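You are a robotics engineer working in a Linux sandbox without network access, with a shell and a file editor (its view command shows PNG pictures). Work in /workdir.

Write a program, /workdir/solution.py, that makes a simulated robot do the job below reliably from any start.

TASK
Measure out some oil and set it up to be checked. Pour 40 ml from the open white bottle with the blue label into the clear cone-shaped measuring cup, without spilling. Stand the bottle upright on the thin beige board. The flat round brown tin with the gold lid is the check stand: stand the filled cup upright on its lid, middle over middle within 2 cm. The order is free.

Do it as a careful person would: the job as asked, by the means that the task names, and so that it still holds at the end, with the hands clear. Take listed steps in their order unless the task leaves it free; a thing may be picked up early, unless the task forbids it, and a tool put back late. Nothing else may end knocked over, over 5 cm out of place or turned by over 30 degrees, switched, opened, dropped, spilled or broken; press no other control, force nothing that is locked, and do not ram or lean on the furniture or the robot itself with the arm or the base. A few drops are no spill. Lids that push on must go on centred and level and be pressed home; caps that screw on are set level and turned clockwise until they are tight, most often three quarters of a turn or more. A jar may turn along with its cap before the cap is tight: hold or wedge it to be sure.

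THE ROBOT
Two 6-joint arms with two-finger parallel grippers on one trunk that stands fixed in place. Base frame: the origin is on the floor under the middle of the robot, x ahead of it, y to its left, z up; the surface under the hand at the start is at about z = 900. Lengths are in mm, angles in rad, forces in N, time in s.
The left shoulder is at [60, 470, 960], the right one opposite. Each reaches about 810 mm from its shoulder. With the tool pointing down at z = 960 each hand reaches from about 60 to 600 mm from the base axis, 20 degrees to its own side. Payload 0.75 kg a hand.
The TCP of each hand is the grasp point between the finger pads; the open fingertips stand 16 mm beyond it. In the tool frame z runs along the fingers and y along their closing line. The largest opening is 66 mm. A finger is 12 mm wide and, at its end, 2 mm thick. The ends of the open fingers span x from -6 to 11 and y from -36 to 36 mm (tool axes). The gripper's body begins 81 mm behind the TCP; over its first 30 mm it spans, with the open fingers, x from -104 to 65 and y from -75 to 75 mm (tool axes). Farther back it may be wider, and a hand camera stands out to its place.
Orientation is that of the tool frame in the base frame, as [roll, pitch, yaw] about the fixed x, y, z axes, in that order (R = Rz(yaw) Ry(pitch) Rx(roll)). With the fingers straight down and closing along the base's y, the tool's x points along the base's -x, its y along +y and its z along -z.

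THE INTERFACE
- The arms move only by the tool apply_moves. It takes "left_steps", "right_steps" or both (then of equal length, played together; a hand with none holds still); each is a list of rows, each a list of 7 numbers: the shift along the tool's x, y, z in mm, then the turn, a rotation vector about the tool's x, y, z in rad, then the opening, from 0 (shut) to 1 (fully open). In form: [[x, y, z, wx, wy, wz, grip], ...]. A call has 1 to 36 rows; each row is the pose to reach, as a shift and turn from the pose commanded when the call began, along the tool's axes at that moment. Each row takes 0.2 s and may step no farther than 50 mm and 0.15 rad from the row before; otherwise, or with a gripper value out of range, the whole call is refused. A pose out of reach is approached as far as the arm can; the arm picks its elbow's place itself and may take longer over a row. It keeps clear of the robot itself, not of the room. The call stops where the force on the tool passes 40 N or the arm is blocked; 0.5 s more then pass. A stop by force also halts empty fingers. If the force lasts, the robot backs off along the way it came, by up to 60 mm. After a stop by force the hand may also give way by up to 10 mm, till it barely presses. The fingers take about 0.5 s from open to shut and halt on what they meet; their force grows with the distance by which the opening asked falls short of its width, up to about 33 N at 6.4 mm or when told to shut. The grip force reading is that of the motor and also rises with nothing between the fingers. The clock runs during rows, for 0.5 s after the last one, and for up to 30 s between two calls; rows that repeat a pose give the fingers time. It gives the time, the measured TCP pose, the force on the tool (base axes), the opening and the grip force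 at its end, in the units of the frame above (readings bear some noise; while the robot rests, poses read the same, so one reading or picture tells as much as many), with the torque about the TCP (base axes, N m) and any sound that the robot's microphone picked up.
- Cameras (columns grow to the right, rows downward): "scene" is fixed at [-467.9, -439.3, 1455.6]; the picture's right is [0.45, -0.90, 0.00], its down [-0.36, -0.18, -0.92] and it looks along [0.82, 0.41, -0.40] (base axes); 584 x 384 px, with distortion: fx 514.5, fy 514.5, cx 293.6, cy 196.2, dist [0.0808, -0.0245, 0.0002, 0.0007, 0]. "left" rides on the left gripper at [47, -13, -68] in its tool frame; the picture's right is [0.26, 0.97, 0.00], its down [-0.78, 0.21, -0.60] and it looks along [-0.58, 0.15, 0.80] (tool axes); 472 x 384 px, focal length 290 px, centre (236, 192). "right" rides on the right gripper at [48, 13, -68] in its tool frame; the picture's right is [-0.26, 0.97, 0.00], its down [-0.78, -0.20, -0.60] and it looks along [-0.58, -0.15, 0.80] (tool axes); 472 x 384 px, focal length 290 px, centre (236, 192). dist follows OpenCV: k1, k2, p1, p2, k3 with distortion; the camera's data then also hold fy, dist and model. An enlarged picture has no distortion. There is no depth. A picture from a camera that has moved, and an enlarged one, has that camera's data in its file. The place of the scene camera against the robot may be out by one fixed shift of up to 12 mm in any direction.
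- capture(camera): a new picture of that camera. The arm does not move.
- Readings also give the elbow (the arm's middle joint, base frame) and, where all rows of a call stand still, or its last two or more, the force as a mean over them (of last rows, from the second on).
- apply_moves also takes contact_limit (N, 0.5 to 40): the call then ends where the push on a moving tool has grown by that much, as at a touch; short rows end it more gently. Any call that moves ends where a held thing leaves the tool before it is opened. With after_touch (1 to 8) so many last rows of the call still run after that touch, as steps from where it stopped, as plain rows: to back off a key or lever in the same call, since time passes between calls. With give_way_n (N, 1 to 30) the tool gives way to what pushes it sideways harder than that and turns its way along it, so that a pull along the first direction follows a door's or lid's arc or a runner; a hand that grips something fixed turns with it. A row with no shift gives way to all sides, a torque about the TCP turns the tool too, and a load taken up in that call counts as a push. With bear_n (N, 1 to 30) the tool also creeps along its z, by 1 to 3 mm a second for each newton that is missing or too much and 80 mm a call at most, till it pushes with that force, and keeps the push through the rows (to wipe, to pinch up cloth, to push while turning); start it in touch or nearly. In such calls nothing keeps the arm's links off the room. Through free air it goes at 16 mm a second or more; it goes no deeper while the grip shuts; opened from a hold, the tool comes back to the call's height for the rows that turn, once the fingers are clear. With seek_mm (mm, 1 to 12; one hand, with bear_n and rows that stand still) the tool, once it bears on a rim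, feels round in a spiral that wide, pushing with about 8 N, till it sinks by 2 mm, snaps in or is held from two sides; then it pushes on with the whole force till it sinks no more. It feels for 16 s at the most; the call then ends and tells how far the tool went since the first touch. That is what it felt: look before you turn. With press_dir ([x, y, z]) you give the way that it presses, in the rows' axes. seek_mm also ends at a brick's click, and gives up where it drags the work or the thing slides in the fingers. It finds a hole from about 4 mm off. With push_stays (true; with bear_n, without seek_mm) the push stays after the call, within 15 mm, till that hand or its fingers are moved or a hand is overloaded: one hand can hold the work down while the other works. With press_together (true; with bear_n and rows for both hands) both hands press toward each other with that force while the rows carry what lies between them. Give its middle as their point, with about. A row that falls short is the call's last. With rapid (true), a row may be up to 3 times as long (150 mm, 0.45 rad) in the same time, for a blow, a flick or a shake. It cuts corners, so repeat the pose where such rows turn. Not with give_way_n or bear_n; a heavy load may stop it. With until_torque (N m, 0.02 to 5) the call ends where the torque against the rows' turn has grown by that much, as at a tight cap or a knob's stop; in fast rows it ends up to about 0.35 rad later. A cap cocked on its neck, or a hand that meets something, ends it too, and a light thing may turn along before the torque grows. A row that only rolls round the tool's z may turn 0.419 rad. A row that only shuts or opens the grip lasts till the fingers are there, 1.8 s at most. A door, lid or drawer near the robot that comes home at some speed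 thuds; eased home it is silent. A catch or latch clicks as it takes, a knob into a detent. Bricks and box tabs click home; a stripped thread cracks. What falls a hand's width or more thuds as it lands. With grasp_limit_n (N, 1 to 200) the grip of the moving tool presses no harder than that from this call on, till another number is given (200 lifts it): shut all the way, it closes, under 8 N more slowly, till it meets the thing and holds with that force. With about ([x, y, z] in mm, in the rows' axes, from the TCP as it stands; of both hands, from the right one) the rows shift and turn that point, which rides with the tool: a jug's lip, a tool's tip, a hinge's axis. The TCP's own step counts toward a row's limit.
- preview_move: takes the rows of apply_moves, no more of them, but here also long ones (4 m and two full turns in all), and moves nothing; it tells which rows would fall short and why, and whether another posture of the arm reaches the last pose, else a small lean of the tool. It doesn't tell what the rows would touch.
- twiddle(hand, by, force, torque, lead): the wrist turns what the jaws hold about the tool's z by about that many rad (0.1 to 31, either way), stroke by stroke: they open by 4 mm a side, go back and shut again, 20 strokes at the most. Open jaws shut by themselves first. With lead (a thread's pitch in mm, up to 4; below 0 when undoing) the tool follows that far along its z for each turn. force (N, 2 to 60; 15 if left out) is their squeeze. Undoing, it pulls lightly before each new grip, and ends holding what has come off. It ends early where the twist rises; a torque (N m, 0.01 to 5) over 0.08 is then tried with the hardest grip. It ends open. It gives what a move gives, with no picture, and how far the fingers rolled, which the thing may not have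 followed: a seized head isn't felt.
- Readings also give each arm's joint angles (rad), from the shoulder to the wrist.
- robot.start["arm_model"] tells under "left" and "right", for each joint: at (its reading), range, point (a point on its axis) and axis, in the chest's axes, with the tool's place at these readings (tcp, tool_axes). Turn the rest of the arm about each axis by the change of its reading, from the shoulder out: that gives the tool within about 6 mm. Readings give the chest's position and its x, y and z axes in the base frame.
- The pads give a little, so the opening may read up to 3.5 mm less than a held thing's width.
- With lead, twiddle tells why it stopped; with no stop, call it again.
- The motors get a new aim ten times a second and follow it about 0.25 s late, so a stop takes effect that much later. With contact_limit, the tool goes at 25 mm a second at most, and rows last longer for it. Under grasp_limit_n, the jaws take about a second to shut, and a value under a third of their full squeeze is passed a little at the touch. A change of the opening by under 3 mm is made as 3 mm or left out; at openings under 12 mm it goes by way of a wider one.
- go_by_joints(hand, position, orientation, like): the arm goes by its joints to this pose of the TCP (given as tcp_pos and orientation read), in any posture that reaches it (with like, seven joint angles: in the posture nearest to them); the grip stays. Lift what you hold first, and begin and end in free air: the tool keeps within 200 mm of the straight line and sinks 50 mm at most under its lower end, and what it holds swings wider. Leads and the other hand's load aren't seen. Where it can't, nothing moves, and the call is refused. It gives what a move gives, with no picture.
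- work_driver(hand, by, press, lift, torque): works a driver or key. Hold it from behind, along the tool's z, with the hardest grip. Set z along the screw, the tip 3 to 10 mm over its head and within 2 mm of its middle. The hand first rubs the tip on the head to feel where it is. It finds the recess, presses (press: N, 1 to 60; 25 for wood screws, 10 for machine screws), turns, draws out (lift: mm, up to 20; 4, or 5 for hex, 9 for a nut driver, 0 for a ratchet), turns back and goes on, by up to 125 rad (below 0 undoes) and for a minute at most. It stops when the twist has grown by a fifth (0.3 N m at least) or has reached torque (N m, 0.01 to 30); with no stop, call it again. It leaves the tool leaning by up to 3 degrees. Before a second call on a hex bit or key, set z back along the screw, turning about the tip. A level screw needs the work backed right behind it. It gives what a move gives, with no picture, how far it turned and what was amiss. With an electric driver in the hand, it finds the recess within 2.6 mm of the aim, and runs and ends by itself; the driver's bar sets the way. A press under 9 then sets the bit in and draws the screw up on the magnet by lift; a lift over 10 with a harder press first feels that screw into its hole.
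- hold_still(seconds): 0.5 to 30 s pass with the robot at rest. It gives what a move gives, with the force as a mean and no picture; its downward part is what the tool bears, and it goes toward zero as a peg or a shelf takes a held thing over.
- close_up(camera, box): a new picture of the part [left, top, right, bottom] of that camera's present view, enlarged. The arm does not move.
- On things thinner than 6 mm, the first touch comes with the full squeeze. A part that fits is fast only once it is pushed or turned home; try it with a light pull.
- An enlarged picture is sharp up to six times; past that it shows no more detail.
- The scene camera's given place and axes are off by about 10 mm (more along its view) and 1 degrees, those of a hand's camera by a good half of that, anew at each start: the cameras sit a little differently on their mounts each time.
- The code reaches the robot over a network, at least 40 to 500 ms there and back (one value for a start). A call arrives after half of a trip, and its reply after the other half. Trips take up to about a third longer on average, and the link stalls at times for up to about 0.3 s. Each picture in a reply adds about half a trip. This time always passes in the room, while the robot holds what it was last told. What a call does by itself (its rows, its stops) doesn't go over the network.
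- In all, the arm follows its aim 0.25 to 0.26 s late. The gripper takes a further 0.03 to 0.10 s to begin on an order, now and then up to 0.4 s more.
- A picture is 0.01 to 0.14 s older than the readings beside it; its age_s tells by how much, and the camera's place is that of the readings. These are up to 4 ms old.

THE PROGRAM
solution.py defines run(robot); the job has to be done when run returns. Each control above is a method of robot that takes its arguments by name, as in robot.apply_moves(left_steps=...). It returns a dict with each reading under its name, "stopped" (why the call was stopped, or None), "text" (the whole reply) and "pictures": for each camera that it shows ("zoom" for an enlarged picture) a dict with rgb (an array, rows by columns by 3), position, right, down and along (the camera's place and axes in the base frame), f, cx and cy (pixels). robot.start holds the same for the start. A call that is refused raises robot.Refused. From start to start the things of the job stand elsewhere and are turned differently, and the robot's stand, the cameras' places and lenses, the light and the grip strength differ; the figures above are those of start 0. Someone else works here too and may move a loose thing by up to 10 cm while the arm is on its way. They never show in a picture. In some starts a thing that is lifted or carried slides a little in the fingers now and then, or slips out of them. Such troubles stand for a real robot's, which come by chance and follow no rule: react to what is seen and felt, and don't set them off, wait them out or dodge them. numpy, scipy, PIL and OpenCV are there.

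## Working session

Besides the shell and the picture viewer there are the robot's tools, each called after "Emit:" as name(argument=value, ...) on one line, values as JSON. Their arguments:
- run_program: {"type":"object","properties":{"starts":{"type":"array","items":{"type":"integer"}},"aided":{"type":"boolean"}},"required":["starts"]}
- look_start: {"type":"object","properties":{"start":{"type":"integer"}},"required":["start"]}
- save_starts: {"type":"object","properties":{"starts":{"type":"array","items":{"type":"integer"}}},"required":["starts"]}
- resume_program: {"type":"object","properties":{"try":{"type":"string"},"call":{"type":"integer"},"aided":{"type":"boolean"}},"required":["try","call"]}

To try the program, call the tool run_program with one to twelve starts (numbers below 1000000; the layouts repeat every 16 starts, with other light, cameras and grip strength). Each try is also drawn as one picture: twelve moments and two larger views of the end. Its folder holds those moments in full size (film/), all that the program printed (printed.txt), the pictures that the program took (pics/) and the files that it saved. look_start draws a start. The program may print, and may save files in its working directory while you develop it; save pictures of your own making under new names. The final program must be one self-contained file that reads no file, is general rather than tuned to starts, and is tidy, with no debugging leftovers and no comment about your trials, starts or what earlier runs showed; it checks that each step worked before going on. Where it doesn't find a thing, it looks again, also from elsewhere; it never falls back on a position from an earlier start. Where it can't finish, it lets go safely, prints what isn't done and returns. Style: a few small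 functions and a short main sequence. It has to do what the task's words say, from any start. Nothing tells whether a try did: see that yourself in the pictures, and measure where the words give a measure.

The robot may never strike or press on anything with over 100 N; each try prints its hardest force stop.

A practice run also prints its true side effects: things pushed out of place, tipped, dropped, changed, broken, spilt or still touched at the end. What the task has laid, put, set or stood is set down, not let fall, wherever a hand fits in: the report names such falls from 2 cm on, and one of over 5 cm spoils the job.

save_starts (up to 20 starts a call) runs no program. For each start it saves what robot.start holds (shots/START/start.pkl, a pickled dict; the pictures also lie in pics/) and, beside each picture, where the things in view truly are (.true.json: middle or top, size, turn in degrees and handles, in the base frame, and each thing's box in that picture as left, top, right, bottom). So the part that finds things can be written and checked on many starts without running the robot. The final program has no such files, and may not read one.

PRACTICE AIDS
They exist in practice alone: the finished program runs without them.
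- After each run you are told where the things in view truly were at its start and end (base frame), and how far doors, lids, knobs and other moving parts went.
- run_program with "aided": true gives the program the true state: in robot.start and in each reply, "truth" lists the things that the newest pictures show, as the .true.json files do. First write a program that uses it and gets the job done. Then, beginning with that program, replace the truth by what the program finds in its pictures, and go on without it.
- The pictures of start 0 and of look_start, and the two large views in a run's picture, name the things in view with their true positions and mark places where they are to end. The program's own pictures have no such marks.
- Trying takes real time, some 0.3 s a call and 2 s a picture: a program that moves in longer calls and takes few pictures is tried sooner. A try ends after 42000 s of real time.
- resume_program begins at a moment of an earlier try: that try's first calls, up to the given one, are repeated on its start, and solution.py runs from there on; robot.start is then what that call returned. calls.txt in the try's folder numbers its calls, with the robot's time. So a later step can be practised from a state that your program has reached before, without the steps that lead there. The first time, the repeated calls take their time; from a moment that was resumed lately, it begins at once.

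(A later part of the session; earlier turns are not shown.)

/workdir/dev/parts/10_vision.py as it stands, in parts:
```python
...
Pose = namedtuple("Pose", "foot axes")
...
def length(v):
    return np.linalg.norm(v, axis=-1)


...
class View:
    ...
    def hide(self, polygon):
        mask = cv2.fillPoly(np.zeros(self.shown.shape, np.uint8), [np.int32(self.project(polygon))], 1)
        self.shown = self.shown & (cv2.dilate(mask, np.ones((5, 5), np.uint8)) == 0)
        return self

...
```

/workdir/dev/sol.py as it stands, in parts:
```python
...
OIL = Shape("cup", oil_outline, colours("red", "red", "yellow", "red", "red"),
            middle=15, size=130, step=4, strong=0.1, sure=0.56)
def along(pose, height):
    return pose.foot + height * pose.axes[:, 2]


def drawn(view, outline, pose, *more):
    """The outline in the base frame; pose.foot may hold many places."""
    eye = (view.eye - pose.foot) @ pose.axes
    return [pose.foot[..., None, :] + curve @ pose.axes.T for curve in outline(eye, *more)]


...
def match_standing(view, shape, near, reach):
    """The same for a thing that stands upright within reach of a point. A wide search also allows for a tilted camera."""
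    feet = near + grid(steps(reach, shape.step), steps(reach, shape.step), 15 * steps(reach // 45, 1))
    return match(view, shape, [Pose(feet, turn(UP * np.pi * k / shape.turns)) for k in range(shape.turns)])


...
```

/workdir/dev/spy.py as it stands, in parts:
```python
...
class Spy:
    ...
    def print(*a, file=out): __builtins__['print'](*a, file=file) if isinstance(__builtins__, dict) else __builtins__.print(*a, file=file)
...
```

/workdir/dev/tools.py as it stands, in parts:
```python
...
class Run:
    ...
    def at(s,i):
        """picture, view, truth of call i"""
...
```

View /workdir/dev/v.png

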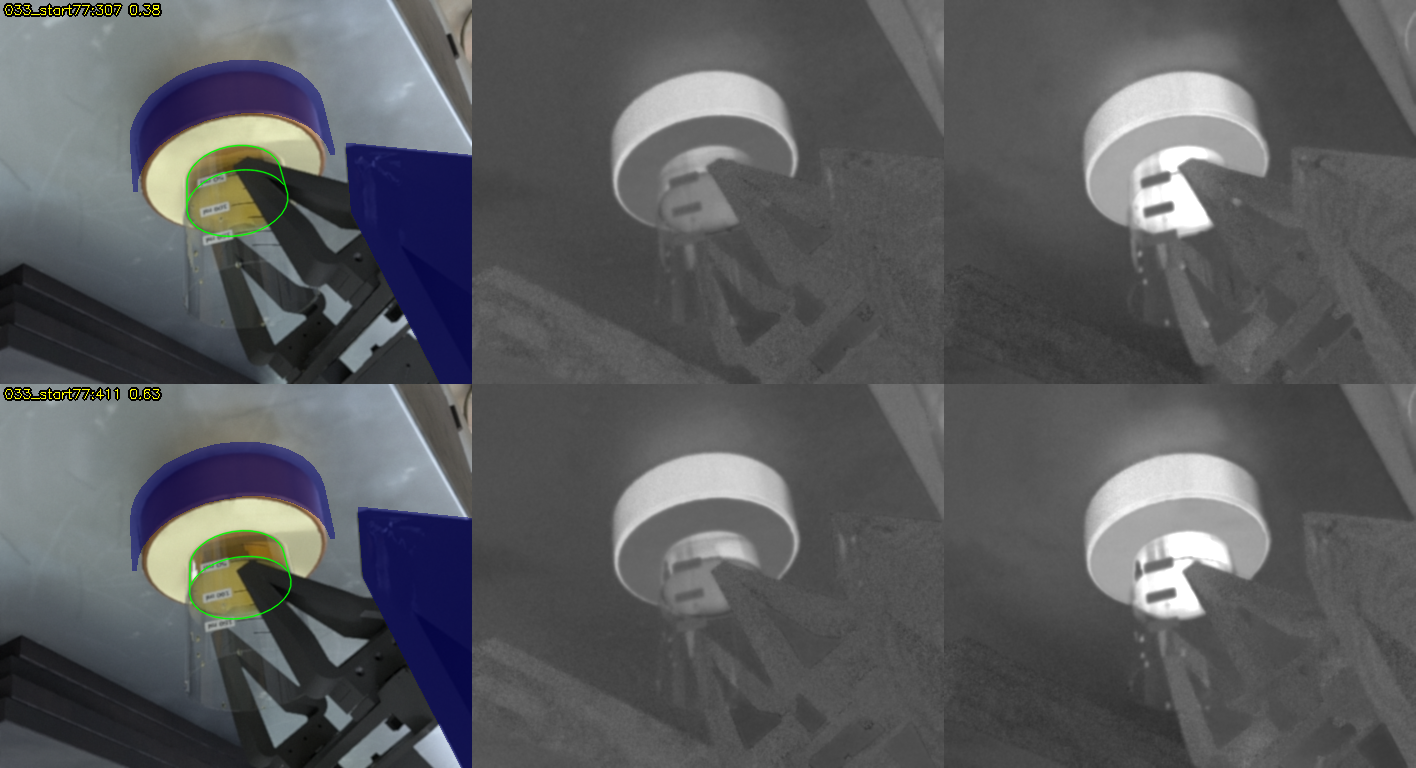

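```bash
cd /workdir/dev; python3 - <<'E'
from tools import *
import copy
out=[]
for d in sorted(sum([glob.glob(f'/workdir/runs/{a}*') for a in ('027','031','032','033')],[])):
    R=Run(d.split('/')[-1])
    ii=[i for i,e in enumerate(R.log) if e['tag'].endswith('find/sight') and e.get('fits') and e['fits'][-1][0]=='tin' and e['fits'][-1][2]>.7]
    i=ii[1] if len(ii)>1 else ii[0]
    pic,v,T=R.at(i); seat=Pose(*R.log[i]['fits'][-1][1]); near=along(seat,28)
    wall = np.vstack(drawn(v, drum, seat, (54, 54), -2, 30, 1, False))
    p,sh=match_standing(copy.copy(v).hide(wall),OIL,near,48)
    out.append((round(sh,2),int(length(p.foot-near))))
print(sorted(out)[::-1])
E
```

```text
[(np.float64(0.2), 77), (np.float64(0.16), 48), (np.float64(0.16), 30), (np.float64(0.15), 75), (np.float64(0.15), 46), (np.float64(0.15), 44), (np.float64(0.13), 32), (np.float64(0.13), 5), (np.float64(0.13), 1), (np.float64(0.12), 31), (np.float64(0.12), 10), (np.float64(0.12), 10), (np.float64(0.12), 9), (np.float64(0.12), 8), (np.float64(0.12), 7), (np.float64(0.12), 7), (np.float64(0.12), 6), (np.float64(0.12), 2), (np.float64(0.1), 27), (np.float64(0.1), 3), (np.float64(-0.2), 132), (np.float64(-0.31), 118)]
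```

```bash
cd /workdir; wc -l dev/parts/*.py; cat dev/build.sh
```

```text
  161 dev/parts/10_vision.py
  126 dev/parts/20_things.py
  138 dev/parts/30_cup.py
  180 dev/parts/40_hand.py
  360 dev/parts/50_job.py
  965 total
#!/bin/bash
cd /workdir; cat dev/parts/*.py > dev/sol.py; cat dev/sol.py "$@" > solution.py
```

```bash
cd /workdir; cat dev/parts/50_job.py
```

```text
# ---------------------------------------------------------------- finding things

last_seen = {}


def sight(hand, shape, near, reach, leeway=0.0):
    """The thing's pose, if the hand's camera shows it standing within reach of a point."""
    view = hand.look(near + shape.middle * UP, shape.size + 2 * reach)
    pose, share = match_cup(view, near, reach) if shape is CUP else match_standing(view, shape, near, reach)
    share -= max(abs(pose.foot[2] - near[2]) - 15 - reach / 5, 0) / 100
    if shape is CUP and length(pose.foot - last_seen.get(shape.name, 0)) < 15:
        share += 0.15  # oil may by now hide some of its marks
    if share > shape.sure - leeway:
        return hand.level(pose) if share > shape.sure and shape is not OIL else pose


def resight(hand, shape, reach):
    """The same for a thing that should be near where it was last seen."""
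    pose = sight(hand, shape, last_seen[shape.name], reach, leeway=0.1)
    if not pose:
        raise Trouble(f"the {shape.name} is no longer where it was")
    last_seen[shape.name] = pose.foot
    return pose


def guesses(hand, shape):
    """Where the thing may be: where it was last seen, then whatever a sweep outward from there shows."""
    spots = grid([400, 280, 520], steps(400, 200), [BENCH])
    first = last_seen.get(shape.name, spots[2])
    if shape.name in last_seen:
        yield first
    costs = length((spots - first) * [3, 1, 0]) + 0.5 * length(spots - hand.shoulder)
    for spot in [first, *(spot for spot in spots[costs.argsort()] if length(spot - first) > 50)]:
        place = hand.vantage(spot, 290, 300)
        if length((place[:3] - hand.other.pos) * FLAT) > 200:
            hand.go(place, speed=45, within=60)
            pose = sight(hand, shape, spot, 150, leeway=0.15)
            if pose:
                yield np.r_[pose.foot[:2], spot[2]]


def find(hand, shape):
    """The pose at the first guess that a closer look confirms."""
    for guess in guesses(hand, shape):
        hand.go(hand.vantage(guess, 240, 230), within=40)
        pose = sight(hand, shape, guess, 45)
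        if pose:
            last_seen[shape.name] = pose.foot
            return pose
    raise Trouble(f"the {shape.name} is not to be seen")


# ---------------------------------------------------------------- taking, carrying and setting down

Grasp = namedtuple("Grasp", "shape height pitch force sure")
Load = namedtuple("Load", "grasp pose width origin")  # the pose is in the tool's frame

BOTTLE_GRASP = Grasp(BOTTLE, height=80, pitch=0.2, force=35, sure=0.42)
CUP_GRASP = Grasp(OIL, height=39, pitch=0.95, force=16, sure=0.55)
PADS = np.array([4.5, 0.0, 0.0])
RISE = np.array([0.0, 0.0, 1.0, 0.0, 0.0])


def held(hand):
    return Pose(hand.pos + hand.rot @ hand.load.pose.foot, hand.rot @ hand.load.pose.axes)


def in_tool(hand, pose):
    return Pose((pose.foot - hand.pos) @ hand.rot, hand.rot.T @ pose.axes)


def bringing(hand, goal, height=0.0, roll=0.0):
    """The place at which the held thing's axis, at this height over its foot, comes to the goal."""
    foot, axes = hand.load.pose
    return hand.placing(foot + height * axes[:, 2], goal, hand.load.grasp.pitch, roll)


def check_hold(hand):
    """Make sure that the thing still sits well in the fingers. Note how, and the pitch that keeps it upright."""
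    grasp, expected = hand.load.grasp, held(hand)
    feet = expected.foot + grid(steps(4, 2), steps(4, 2), steps(20, 2))
    pose, share = match(hand.look(), grasp.shape, [Pose(feet, expected.axes)], lean=0.08)
    pose = in_tool(hand, pose)
    if share < grasp.sure or length((along(pose, grasp.height) - PADS) * [1, 0, 1]) > 13:
        raise Trouble(f"the {grasp.shape.name} has slipped")
    upright = np.arcsin(-pose.axes[2, 2])
    if abs(upright - grasp.pitch) > 0.14:
        grasp = grasp._replace(pitch=max(upright, 0.1))
    hand.load = hand.load._replace(pose=pose, grasp=grasp)


def take(hand, grasp):
    """Come up to the thing along the fingers, looking again on the way, grip it and lift it."""
    foot = find(hand, grasp.shape).foot
    steepest = np.interp(hand.radius(foot), [640, 695], [1.0, 0.68])  # flatter fingers reach farther
    grasp = grasp._replace(pitch=min(grasp.pitch, steepest))
    for back in 110, 72, 48, 32, 16, 0:
        place = hand.backed(hand.placing(PADS, foot + grasp.height * UP, grasp.pitch), back)
        hand.go(place, speed=6 + back / 5, within=max(back / 8, 4.5))
        if back:
            foot = resight(hand, grasp.shape, max(0.6 * back, 12)).foot
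    hand.squeeze(grasp.force)
    if hand.opening < 45:
        raise Trouble(f"the fingers missed the {grasp.shape.name}")
    hand.load = Load(grasp, in_tool(hand, Pose(foot, np.eye(3))), hand.opening, hand.pos)
    hand.go(hand.place + 40 * RISE, speed=10, within=10)
    check_hold(hand)


def carry(hand, place):
    """Take the load there, rising first, and swinging the arm where it is drawn in the most."""
    if place[2] - hand.pos[2] > 20:
        drawn_in = hand.backed(hand.place, np.clip(hand.radius(hand.pos) - 620, 0, 40))
        hand.go(np.r_[drawn_in[:2], place[2], drawn_in[3:]], speed=15, within=12)
    near, far = sorted((hand.pos, place[:3]), key=hand.radius)
    corner = hand.shoulder * FLAT + polar(hand.radius(near), hand.azimuth(far), max(near[2], far[2]))
    hand.go(np.r_[corner, place[3:]], speed=15, within=25)
    hand.go(place, speed=15, within=10)


def lower(hand):
    """Let the load down in short steps, until the hand no longer follows or slides on it. At first its joints stick."""
    slack, heights, width = 28 + max(hand.told[2] - hand.pos[2], 0), [hand.pos[2]] * 2, hand.opening
    while slack > 0 and heights[0] - heights[-1] < 100 and width - hand.opening < 0.8:
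        hand.shift(-4 * RISE)
        heights.append(hand.pos[2])
        lately = heights[-3] - heights[-1]
        if lately < 0.9 and heights[0] - heights[-1] > 12:
            break
        slack = 7 if lately > 6.5 else slack - 4 + heights[-2] - heights[-1]
    hand.shift(8 * RISE)


def release(hand):
    """Open the fingers and take them clear."""
    hand.load = None
    hand.squeeze(None)
    hand.shift(12 * RISE)
    hand.go(hand.backed(hand.place, 75), speed=10, within=25)
    hand.go(hand.place + max(BENCH + 250 - hand.pos[2], 0) * RISE, within=25)


def let_go(hand):
    """Put back whatever the hand still holds, and clear the bench."""
    troubles = Trouble, hand.robot.Refused
    with suppress(*troubles):
        if hand.load:
            home = hand.load.origin
            height = np.clip(length((home - hand.pos) * FLAT), 40, 65)
            carry(hand, np.r_[home + height * UP, hand.load.grasp.pitch, 0])
    with suppress(*troubles):
        if not hand.grip and hand.opening > 15:
            lower(hand)
    with suppress(*troubles):
        release(hand)
        hand.rest()


def off_middle(watcher, shape, base, seat, gap=0.0):
    """The way from a thing to the middle of its base, given about that base's pose and how far the thing is above it."""
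    near = along(seat, TOPS[base.name]) + gap * UP
    view = watcher.look(near + shape.middle / 2 * UP, base.size + 20)
    wall = np.vstack(drawn(view, drum, seat, (54, 54), -2, TOPS[base.name] + 2, 1, False))  # the tin's looks like oil
    pose, share = match_standing(copy(view).hide(wall), shape, near, 48)
    view.hide(np.vstack(drawn(view, drum, pose, (33, 33), 0, 2 * shape.middle, 1, True)))
    seat, base_share = match(view, base, [Pose(seat.foot + grid(steps(21, 7), steps(21, 7), [0]), seat.axes)])
    if min(share - shape.sure, base_share - base.sure) < -0.17:
        raise Trouble(f"the {shape.name} is not to be seen over the {base.name}")
    to_middle, ray = along(seat, TOPS[base.name]) - view.eye, pose.foot - view.eye
    return (to_middle - ray * (to_middle[2] + gap) / ray[2]) * FLAT


def watch(watcher, base):
    """Bring the hand's camera to bear on the base, and give the pose in which it shows that."""
    spot = last_seen[base.name] * FLAT + BENCH * UP
    for height in 260, 340, 200:
        watcher.go(watcher.vantage(spot, 300, height), speed=45, within=40)
        seat = sight(watcher, base, spot, 140, leeway=0.1)
        seat = seat and sight(watcher, base, seat.foot, 20, leeway=-0.1)
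        if seat:
            return seat
    raise Trouble(f"the {base.name} is no longer where it was")


def stand(hand, watcher, base, tolerance):
    """Stand the load on the middle of the base, as the other hand's camera shows the two."""
    shape, goal = hand.load.grasp.shape, last_seen[base.name] * FLAT + (BENCH + TOPS[base.name]) * UP
    carry(hand, bringing(hand, goal + 75 * UP))
    check_hold(hand)
    seat = watch(watcher, base)
    moved = (seat.foot - goal) * FLAT
    goal = goal + moved * max(1 - 35 / length(moved), 0)  # by less than that the two arms may simply disagree
    place = bringing(hand, goal + 25 * UP)
    hand.go(place, speed=10, within=10)
    miss = off_middle(watcher, shape, base, seat, gap=held(hand).foot[2] - goal[2])
    for _ in range(3):
        hand.go(place, speed=10, within=10)
        place = place + np.r_[miss, 0, 0]
        hand.go(place, speed=10, within=5)
        lower(hand)
        miss = off_middle(watcher, shape, base, seat)
        if length(miss) < 8:
            break
    if length(miss) < tolerance:
        last_seen[shape.name] = held(hand).foot
        release(hand)
        miss = off_middle(watcher, shape, base, seat)
    if length(miss) >= tolerance:
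        raise Trouble(f"the {shape.name} is off the middle of the {base.name}")
    print(f"The {shape.name} stands on the {base.name}, {length(miss):.0f} mm from its middle.")


# ---------------------------------------------------------------- pouring

DOSE = 40.0
TIP = np.radians([0.0, 0.0, 0.0, 0.0, -1.0])


def over(hand, cup):
    """The place from which the bottle's mouth tips over the middle of the cup."""
    return bringing(hand, cup.foot + 127 * UP, MOUTH + 2, -np.pi / 2) * [1, 1, 1, 1, 0]


def off_course(hand, view, cup, place, reach):
    """What has to be added to the place to pour from, by where the view shows the bottle's mouth."""
    ought = hand.pos + hand.axes(hand.place) @ along(hand.load.pose, MOUTH) + (over(hand, cup) - place)[:3]
    pose, share = match_neck(view, ought, held(hand).axes, reach)
    if share < NECK.sure:
        raise Trouble("the bottle's mouth is not to be seen")
    return np.r_[ought - along(pose, MOUTH), 0, 0]


class Gauge:
    """A hand's camera, kept on the cup and on the bottle's mouth above it."""

    def __init__(self, watcher):
        self.watcher = watcher
        cup = find(watcher, CUP)
        self.cup = self.placed = watcher.level(fit_rim(watcher.look(along(cup, CUP.middle), 155), cup))
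        self.first = self.look()
        self.volume = read_oil(self.first, self.cup)

    def look(self):
        return self.watcher.look(self.cup.foot + 90 * UP, 200)

    def read(self):
        """Look again and give the oil in the cup in ml; gain is what has come since the last look."""
        self.view = self.look()
        if not self.volume:
            shift = cup_shift(self.view, self.first, self.placed)
            if length(shift) > 12:
                raise Trouble("the cup is no longer where it was")
            self.cup = Pose(self.placed.foot + shift, self.placed.axes)
        before, self.volume = self.volume, read_oil(self.view, self.cup)
        self.gain = max(self.volume - before, 0)
        return self.volume


def steer(hand, gauge, tip):
    """Tip on by this many degrees, keeping the mouth over the cup."""
    if hand.place[4] < -2.0:
        raise Trouble("no more oil comes")
    miss = off_course(hand, gauge.view, gauge.cup, hand.place, 15)
    hand.shift(tip * TIP + np.clip(0.6 * miss, -4, 4) * (length(miss) > 5))


def trickle(hand, gauge):
    """Tip on while the oil runs too slowly and back while it runs too fast, until most of the dose is in."""
    while gauge.read() + gauge.gain < DOSE - 12:
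        steer(hand, gauge, max(0.75 - 0.16 * gauge.gain, -1) if gauge.volume else 1)
    hand.shift(-6 * TIP)
    hand.robot.hold_still(seconds=3)
    gauge.read()


def top_up(hand, gauge):
    """Add the rest in dashes, reading the oil at rest after each."""
    tip = 0.0
    while gauge.volume < DOSE - 1:
        steer(hand, gauge, tip)
        hand.play([hand.told + degrees * TIP for degrees in (3, 6, 6, 6, 6, 6, 6, 3, 0)])
        hand.robot.hold_still(seconds=3)
        wanted = np.clip((DOSE - gauge.read()) / 2, 1.2, 3)
        tip = np.clip(0.4 * (wanted - gauge.gain) + 0.09 * gauge.gain, -1.5, 1)


def pour(hand, watcher):
    """Bring the bottle's mouth over the cup, by sight from the side, and fill that up to the dose."""
    for _ in range(2):
        gauge = Gauge(watcher)
        cup = gauge.cup
        place = over(hand, cup)
        aside = np.r_[turn(hand.azimuth(cup.foot) * UP) @ [-40, -80, hand.load.origin[2] + 65 - place[2]], 0, 0]
        beside = place + aside
        carry(hand, beside)
    check_hold(hand)
    try:
        hand.go(beside + 42 * TIP, speed=15, within=10)
        for now, then, reach in (1, 0.35, 60), (0.35, 0, 30):
            view = watcher.look(cup.foot + 170 * UP + now * aside[:3], 150 + 2 * reach)
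            place = place + off_course(hand, view, cup, place, reach)
            hand.go(place + then * aside + 48 * TIP, speed=10)
        trickle(hand, gauge)
        top_up(hand, gauge)
    finally:
        hand.shift(hand.backed(hand.told, 24) - hand.told + (np.degrees(hand.told[4]) + 40) * TIP + 29 * RISE, speed=15)
        hand.go(beside + 10 * RISE, speed=15, within=15)
    return gauge.volume


# ---------------------------------------------------------------- the job

def measure_out(left, right):
    """pour 40 ml of oil into the cup"""
    left.rest()
    right.rest()
    find(right, BOARD)
    find(left, CUP)
    take(right, BOTTLE_GRASP)
    print(f"The cup holds {pour(right, left):.0f} ml.")


def stand_bottle(left, right):
    """stand the bottle on the board"""
    if not right.load:
        find(right, BOARD)
        take(right, BOTTLE_GRASP)
    stand(right, left, BOARD, tolerance=22)


def stand_cup(left, right):
    """stand the cup on the tin"""
    find(left, TIN)
    take(left, CUP_GRASP)
    stand(left, right, TIN, tolerance=15)


def attempt(step, left, right):
    for _ in range(8):
        try:
            step(left, right)
            return True
        except (Trouble, left.robot.Refused) as trouble:
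            print(f"Trouble: {trouble}.")
            for hand in (right, left) if left.load else (left, right):
                let_go(hand)
    return False


def run(robot):
    last_seen.clear()
    left, right = Hand(robot, "left"), Hand(robot, "right")
    left.other, right.other = right, left
    to_do = [measure_out, stand_bottle, stand_cup]
    while to_do and attempt(to_do[0], left, right):
        del to_do[0]
    for step in to_do:
        print(f"Not done: {step.__doc__}.")
```

```bash
cd /workdir; cat dev/parts/10_vision.py dev/parts/20_things.py
```

```text
"""Pour 40 ml of oil into the measuring cup, stand the bottle on the board and the cup on the tin.

The right hand handles the bottle. The left hand's camera watches the pour; then that hand carries the cup.
Things are found by matching their known shapes in the hands' pictures. Lengths are in mm, angles in rad.
"""
from collections import namedtuple
from contextlib import suppress
from copy import copy

import cv2
import numpy as np
from scipy.ndimage import maximum_filter
from scipy.optimize import least_squares
from scipy.spatial.transform import Rotation

BENCH = 900.0
UP = np.array([0.0, 0.0, 1.0])
FLAT = np.array([1.0, 1.0, 0.0])

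Pose = namedtuple("Pose", "foot axes")


class Trouble(Exception):
    """A step did not work out."""


# ---------------------------------------------------------------- geometry

def turn(vector):
    return Rotation.from_rotvec(vector).as_matrix()


def length(v):
    return np.linalg.norm(v, axis=-1)


def unit(v):
    return v / length(v)[..., None]


def heading(v):
    return np.arctan2(v[..., 1], v[..., 0])


def polar(radius, angle, z=0.0):
    return np.stack(np.broadcast_arrays(radius * np.cos(angle), radius * np.sin(angle), z), axis=-1)


def line(a, b, n):
    return np.linspace(a, b, n + 1, axis=-2)


def arc(radius, z, first, last, n=16):
    return polar(radius, np.linspace(first, last, n + 1, axis=-1), z)


def grid(*axes):
    return np.stack(np.meshgrid(*axes, indexing="ij"), axis=-1).reshape(-1, len(axes)).astype(float)


def steps(reach, step):
    return np.arange(-reach, reach + step / 2, step)


def facing(eye, radius):
    """The angles between which the eye sees an upright cylinder's wall."""
    half = np.arccos(np.minimum(radius / length(eye[..., :2]), 1))
    return heading(eye) - half, heading(eye) + half


# ---------------------------------------------------------------- pictures

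def disk(size):
    return cv2.getStructuringElement(cv2.MORPH_ELLIPSE, (int(size) // 2 * 2 + 1,) * 2)


class View:
    """A picture with its camera. What is hidden, as by the fingers, reads as NaN."""

    def __init__(self, picture, eye, axes, hidden=(), balance=1.0):
        self.eye, self.axes, self.f = eye, axes, picture["f"]
        self.centre = np.array([picture["cx"], picture["cy"]])
        self.rgb = rgb = cv2.GaussianBlur(np.float32(picture["rgb"] * balance), (0, 0), 0.7)
        self.light = np.log(rgb.mean(axis=2) + 10)
        red, green, blue = np.log(np.moveaxis(rgb, 2, 0) + 25)
        self.warm, self.red, self.yellow = red - blue, red - green, green - blue
        self.shown = np.ones(rgb.shape[:2], bool)
        for polygon in hidden:
            self.hide(polygon)

    def hide(self, polygon):
        mask = cv2.fillPoly(np.zeros(self.shown.shape, np.uint8), [np.int32(self.project(polygon))], 1)
        self.shown = self.shown & (cv2.dilate(mask, np.ones((5, 5), np.uint8)) == 0)
        return self

    def project(self, points):
        q = (points - self.eye) @ self.axes.T
        return self.centre + self.f * q[..., :2] / np.maximum(q[..., 2:], 1.0)

    def scale(self, point):
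        """Pixels to the mm at this point."""
        return self.f / max((point - self.eye) @ self.axes[2], 30.0)

    def sample(self, channel, pixels):
        image = np.where(self.shown, channel, np.nan).astype(np.float32)
        rows = np.float32(pixels - 0.5).reshape(-1, *pixels.shape[-2:])
        values = [cv2.remap(image, part, None, cv2.INTER_LINEAR, borderValue=np.nan)
                  for part in np.array_split(rows, 1 + len(rows) // 30000)]
        return np.concatenate(values).reshape(pixels.shape[:-1])

    def excess(self, channel, points):
        """The mean of the channel over the first half of the points, less that over the second half."""
        on, off = np.split(self.sample(channel, self.project(points)), 2, axis=-1)
        return np.nan_to_num(on - off).mean(axis=-1)

    def trace(self, curves):
        """Middles of the curves' segments in the picture, and their normals (to the left of the way)."""
        ends = [self.project(curve) for curve in curves]
        middle = np.concatenate([e[..., 1:, :] + e[..., :-1, :] for e in ends], axis=-2) / 2
        way = unit(np.concatenate([np.diff(e, axis=-2) for e in ends], axis=-2) + 1e-9)
        return middle, way[..., ::-1] * [1, -1]

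    def contrast(self, channels, curves, gap, strong):
        """From -1 to 1: how clearly each curve's channel is higher on its left, gap pixels to each side."""
        rises = []
        for channel, curve in zip(channels, curves):
            middle, normal = self.trace([curve])
            rises.append(self.sample(channel, middle + gap * normal) - self.sample(channel, middle - gap * normal))
        return np.clip(np.nan_to_num(np.concatenate(rises, axis=-1)) / strong, -1, 1).mean(axis=-1)

    def edges(self, channel, curve, reach):
        """The steepest rise across each segment of the curve, within reach: where it is, and how high."""
        middle, normal = self.trace([curve])
        offsets = steps(np.ceil(reach) + 1.5, 0.5)
        profile = self.sample(channel, middle[:, None] + normal[:, None] * offsets[:, None])
        rise = np.nan_to_num(profile[:, 6:] - profile[:, :-6])
        offsets, top = offsets[3:-3], rise.max(axis=1)
        near = np.abs(offsets - offsets[rise.argmax(axis=1), None]) <= 1.5
        crest = np.maximum(rise - 0.5 * top[:, None], 0) * near + 1e-9
        return middle + normal * (crest @ offsets / crest.sum(axis=1))[:, None], top


def fit_edges(view, channels, outline, spread, strong, reach, close=1.5):
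    """Bend the curves outline(x) onto edges that have their channel's higher value on the left.

    x starts at zero and is held there by spread. Returns x and the share of the outline in view that lies on an edge."""
    x = np.zeros(len(spread))
    for span in np.maximum(reach * np.array([1, 0.6, 0.3, 0.1]), 2):
        found = [view.edges(channel, curve, span) for channel, curve in zip(channels, outline(x))]
        edge, rise = map(np.concatenate, zip(*found))
        weight, normal = np.clip(rise / strong, 0, 1), view.trace(outline(x))[1]

        def misses(x):
            return ((view.trace(outline(x))[0] - edge) * normal).sum(axis=1)

        def residuals(x):
            return np.r_[weight * np.arcsinh(2 * misses(x)), x / spread]

        x = least_squares(residuals, x, x_scale=spread, max_nfev=10).x
    in_view = np.isfinite(view.sample(view.light, view.trace(outline(x))[0]))
    return x, np.mean((weight > 0.5) & (np.abs(misses(x)) < close)) / max(in_view.mean(), 0.6)


# ---------------------------------------------------------------- things with a coloured outline
# An outline is given in the thing's own frame, for an eye at a given place, with the warmer colour on its left.

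Shape = namedtuple("Shape", "name outline colours middle size step strong sure turns", defaults=[1])

MOUTH, RING = 158.0, 141.0
TOPS = {"tin": 28.0, "board": 6.0}
OIL_FLOOR, OIL_MARK = 1.0, 18.9


def drum(eye, radii, low, high, n, over_top):
    """An upright cone, anticlockwise; its upper edge is the far one (over_top) or the near one."""
    first, last = facing(eye, radii[0])
    foot, top = arc(radii[0], low, first, last), arc(radii[1], high, last, first + 2 * np.pi * over_top)
    return [foot, line(foot[..., -1, :], top[..., 0, :], n), top, line(top[..., -1, :], foot[..., 0, :], n)]


def bottle_outline(eye):
    """The blue label, and the two edges of the thickened yellow ring."""
    label = [curve[..., ::-1, :] for curve in drum(eye, (30.0, 30.0), 31.0, 94.5, 12, over_top=False)]
    front, half = heading(eye), 4.3 * length(eye - RING * UP)[..., None] / length(eye[..., :2])[..., None]
    return [*label, arc(15, RING - half, front - 0.9, front + 0.9, 8), arc(15, RING + half, front + 0.9, front - 0.9, 8)]


def bottle_colours(view, scale):
    """The label without its lettering and gloss, and the ring thickened by 5 mm."""
    label = cv2.morphologyEx(np.clip(view.warm, -0.25, 0.05), cv2.MORPH_OPEN, disk(6 * scale))
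    return [label] * 4 + [cv2.dilate(np.clip(view.warm, 0.3, 0.6), disk(5 * scale))] * 2


def colours(*names):
    return lambda view, scale: [getattr(view, name) for name in names]


def neck_outline(eye):
    """The yellow ring under the neck, and the dark opening."""
    front = heading(eye)
    return [arc(15.45, RING, front, front + 2 * np.pi, 32), arc(11.15, MOUTH, front + 2 * np.pi, front, 32)]


def tin_outline(eye):
    return drum(eye, (50.0, 50.0), 0.0, TOPS["tin"], 7, over_top=True)


def board_outline(eye):
    corners = np.array([[70, -45, 0], [70, 45, 0], [-70, 45, 0], [-70, -45, 0]])
    sides = [(line(a, b, 12), (a + b) / 2) for a, b in zip(corners, np.roll(corners, -1, axis=0))]
    return [side + TOPS["board"] * UP * ((eye - middle) @ middle < 0)[..., None, None] for side, middle in sides]


def board_colours(view, scale):
    """Warmth, or the glare that bleaches it."""
    return [view.warm + 0.8 * np.maximum(view.light - np.log(180), 0)] * 4


def oil_radius(z):
    return 25.3 + 0.07 * z


def oil_outline(eye, level=OIL_MARK):
    """The oil's outline, and the near edge of its surface, below which it looks redder."""
    first, last = facing(eye, 26)
    return [*drum(eye, (oil_radius(OIL_FLOOR), oil_radius(level)), OIL_FLOOR, level, 4, over_top=True),
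            arc(oil_radius(level), level, last - 0.3, first + 0.3, 28)]


BOTTLE = Shape("bottle", bottle_outline, bottle_colours, middle=65, size=190, step=6, strong=0.13, sure=0.72)
NECK = Shape("neck", neck_outline, colours("yellow", "light"), middle=MOUTH, size=100, step=2.5, strong=0.2, sure=0.6)
TIN = Shape("tin", tin_outline, colours(*["warm"] * 4), middle=20, size=190, step=6, strong=0.3, sure=0.65)
BOARD = Shape("board", board_outline, board_colours, middle=0, size=230, step=7, strong=0.18, sure=0.7, turns=18)
OIL = Shape("cup", oil_outline, colours("red", "red", "yellow", "red", "red"),
            middle=15, size=130, step=4, strong=0.1, sure=0.56)


def along(pose, height):
    return pose.foot + height * pose.axes[:, 2]


def drawn(view, outline, pose, *more):
    """The outline in the base frame; pose.foot may hold many places."""
    eye = (view.eye - pose.foot) @ pose.axes
    return [pose.foot[..., None, :] + curve @ pose.axes.T for curve in outline(eye, *more)]


def nudged(pose, x, middle):
    """The pose shifted by x[:3] and turned by x[3:6] about the thing's middle."""
    axes = turn(x[3:6]) @ pose.axes
    return Pose(pose.foot + x[:3] + middle * (pose.axes[:, 2] - axes[:, 2]), axes)


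def match(view, shape, poses, lean=0.03):
    """The best of these poses, fitted to the picture's edges, and the share of its outline that is seen."""
    scale = view.scale(along(poses[0], shape.middle).mean(axis=0))
    channels, gap = shape.colours(view, scale), 0.8 * shape.step * scale
    scores = np.array([view.contrast(channels, drawn(view, shape.outline, pose), gap, shape.strong) for pose in poses])
    fits = []
    for _ in range(6):
        which, where = np.unravel_index(scores.argmax(), scores.shape)
        pose = Pose(poses[which].foot[where], poses[which].axes)
        x, share = fit_edges(view, channels, lambda x: drawn(view, shape.outline, nudged(pose, x, shape.middle)),
                             np.array([15, 15, 15, lean, lean, 0.1]), shape.strong, 1.5 * gap, max(1.5, 0.9 * scale))
        share -= max(length(x[:3]) - 35, 0) / 50  # an outline that has run far has shrunk or swollen onto something else
        fits.append((nudged(pose, x, shape.middle), share))
        if share > shape.sure + 0.12:
            break
        scores[:, length(poses[which].foot - pose.foot) < 3 * shape.step] -= 1
    return max(fits, key=lambda fit: fit[1])


def match_standing(view, shape, near, reach):
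    """The same for a thing that stands upright within reach of a point. A wide search also allows for a tilted camera."""
    feet = near + grid(steps(reach, shape.step), steps(reach, shape.step), 15 * steps(reach // 45, 1))
    return match(view, shape, [Pose(feet, turn(UP * np.pi * k / shape.turns)) for k in range(shape.turns)])


def match_neck(view, near, axes, reach):
    """The same for the bottle's neck, with its mouth within reach of a point and leaning about like these axes."""
    mouths = near + grid(steps(reach, NECK.step), steps(reach, NECK.step), steps(reach, 15)) @ view.axes
    leaning = [turn(lean @ view.axes[:2]) @ axes for lean in grid(steps(0.12, 0.12), steps(0.12, 0.12))]
    poses = [Pose(mouths - MOUTH * axes[:, 2], axes) for axes in leaning]
    fits = [match(view, NECK, poses, lean=0.08)]
    if fits[0][1] < NECK.sure + 0.1:
        fits += [match(view, NECK, [pose], lean=0.08) for pose in poses]
    return max(fits, key=lambda fit: fit[1])
```

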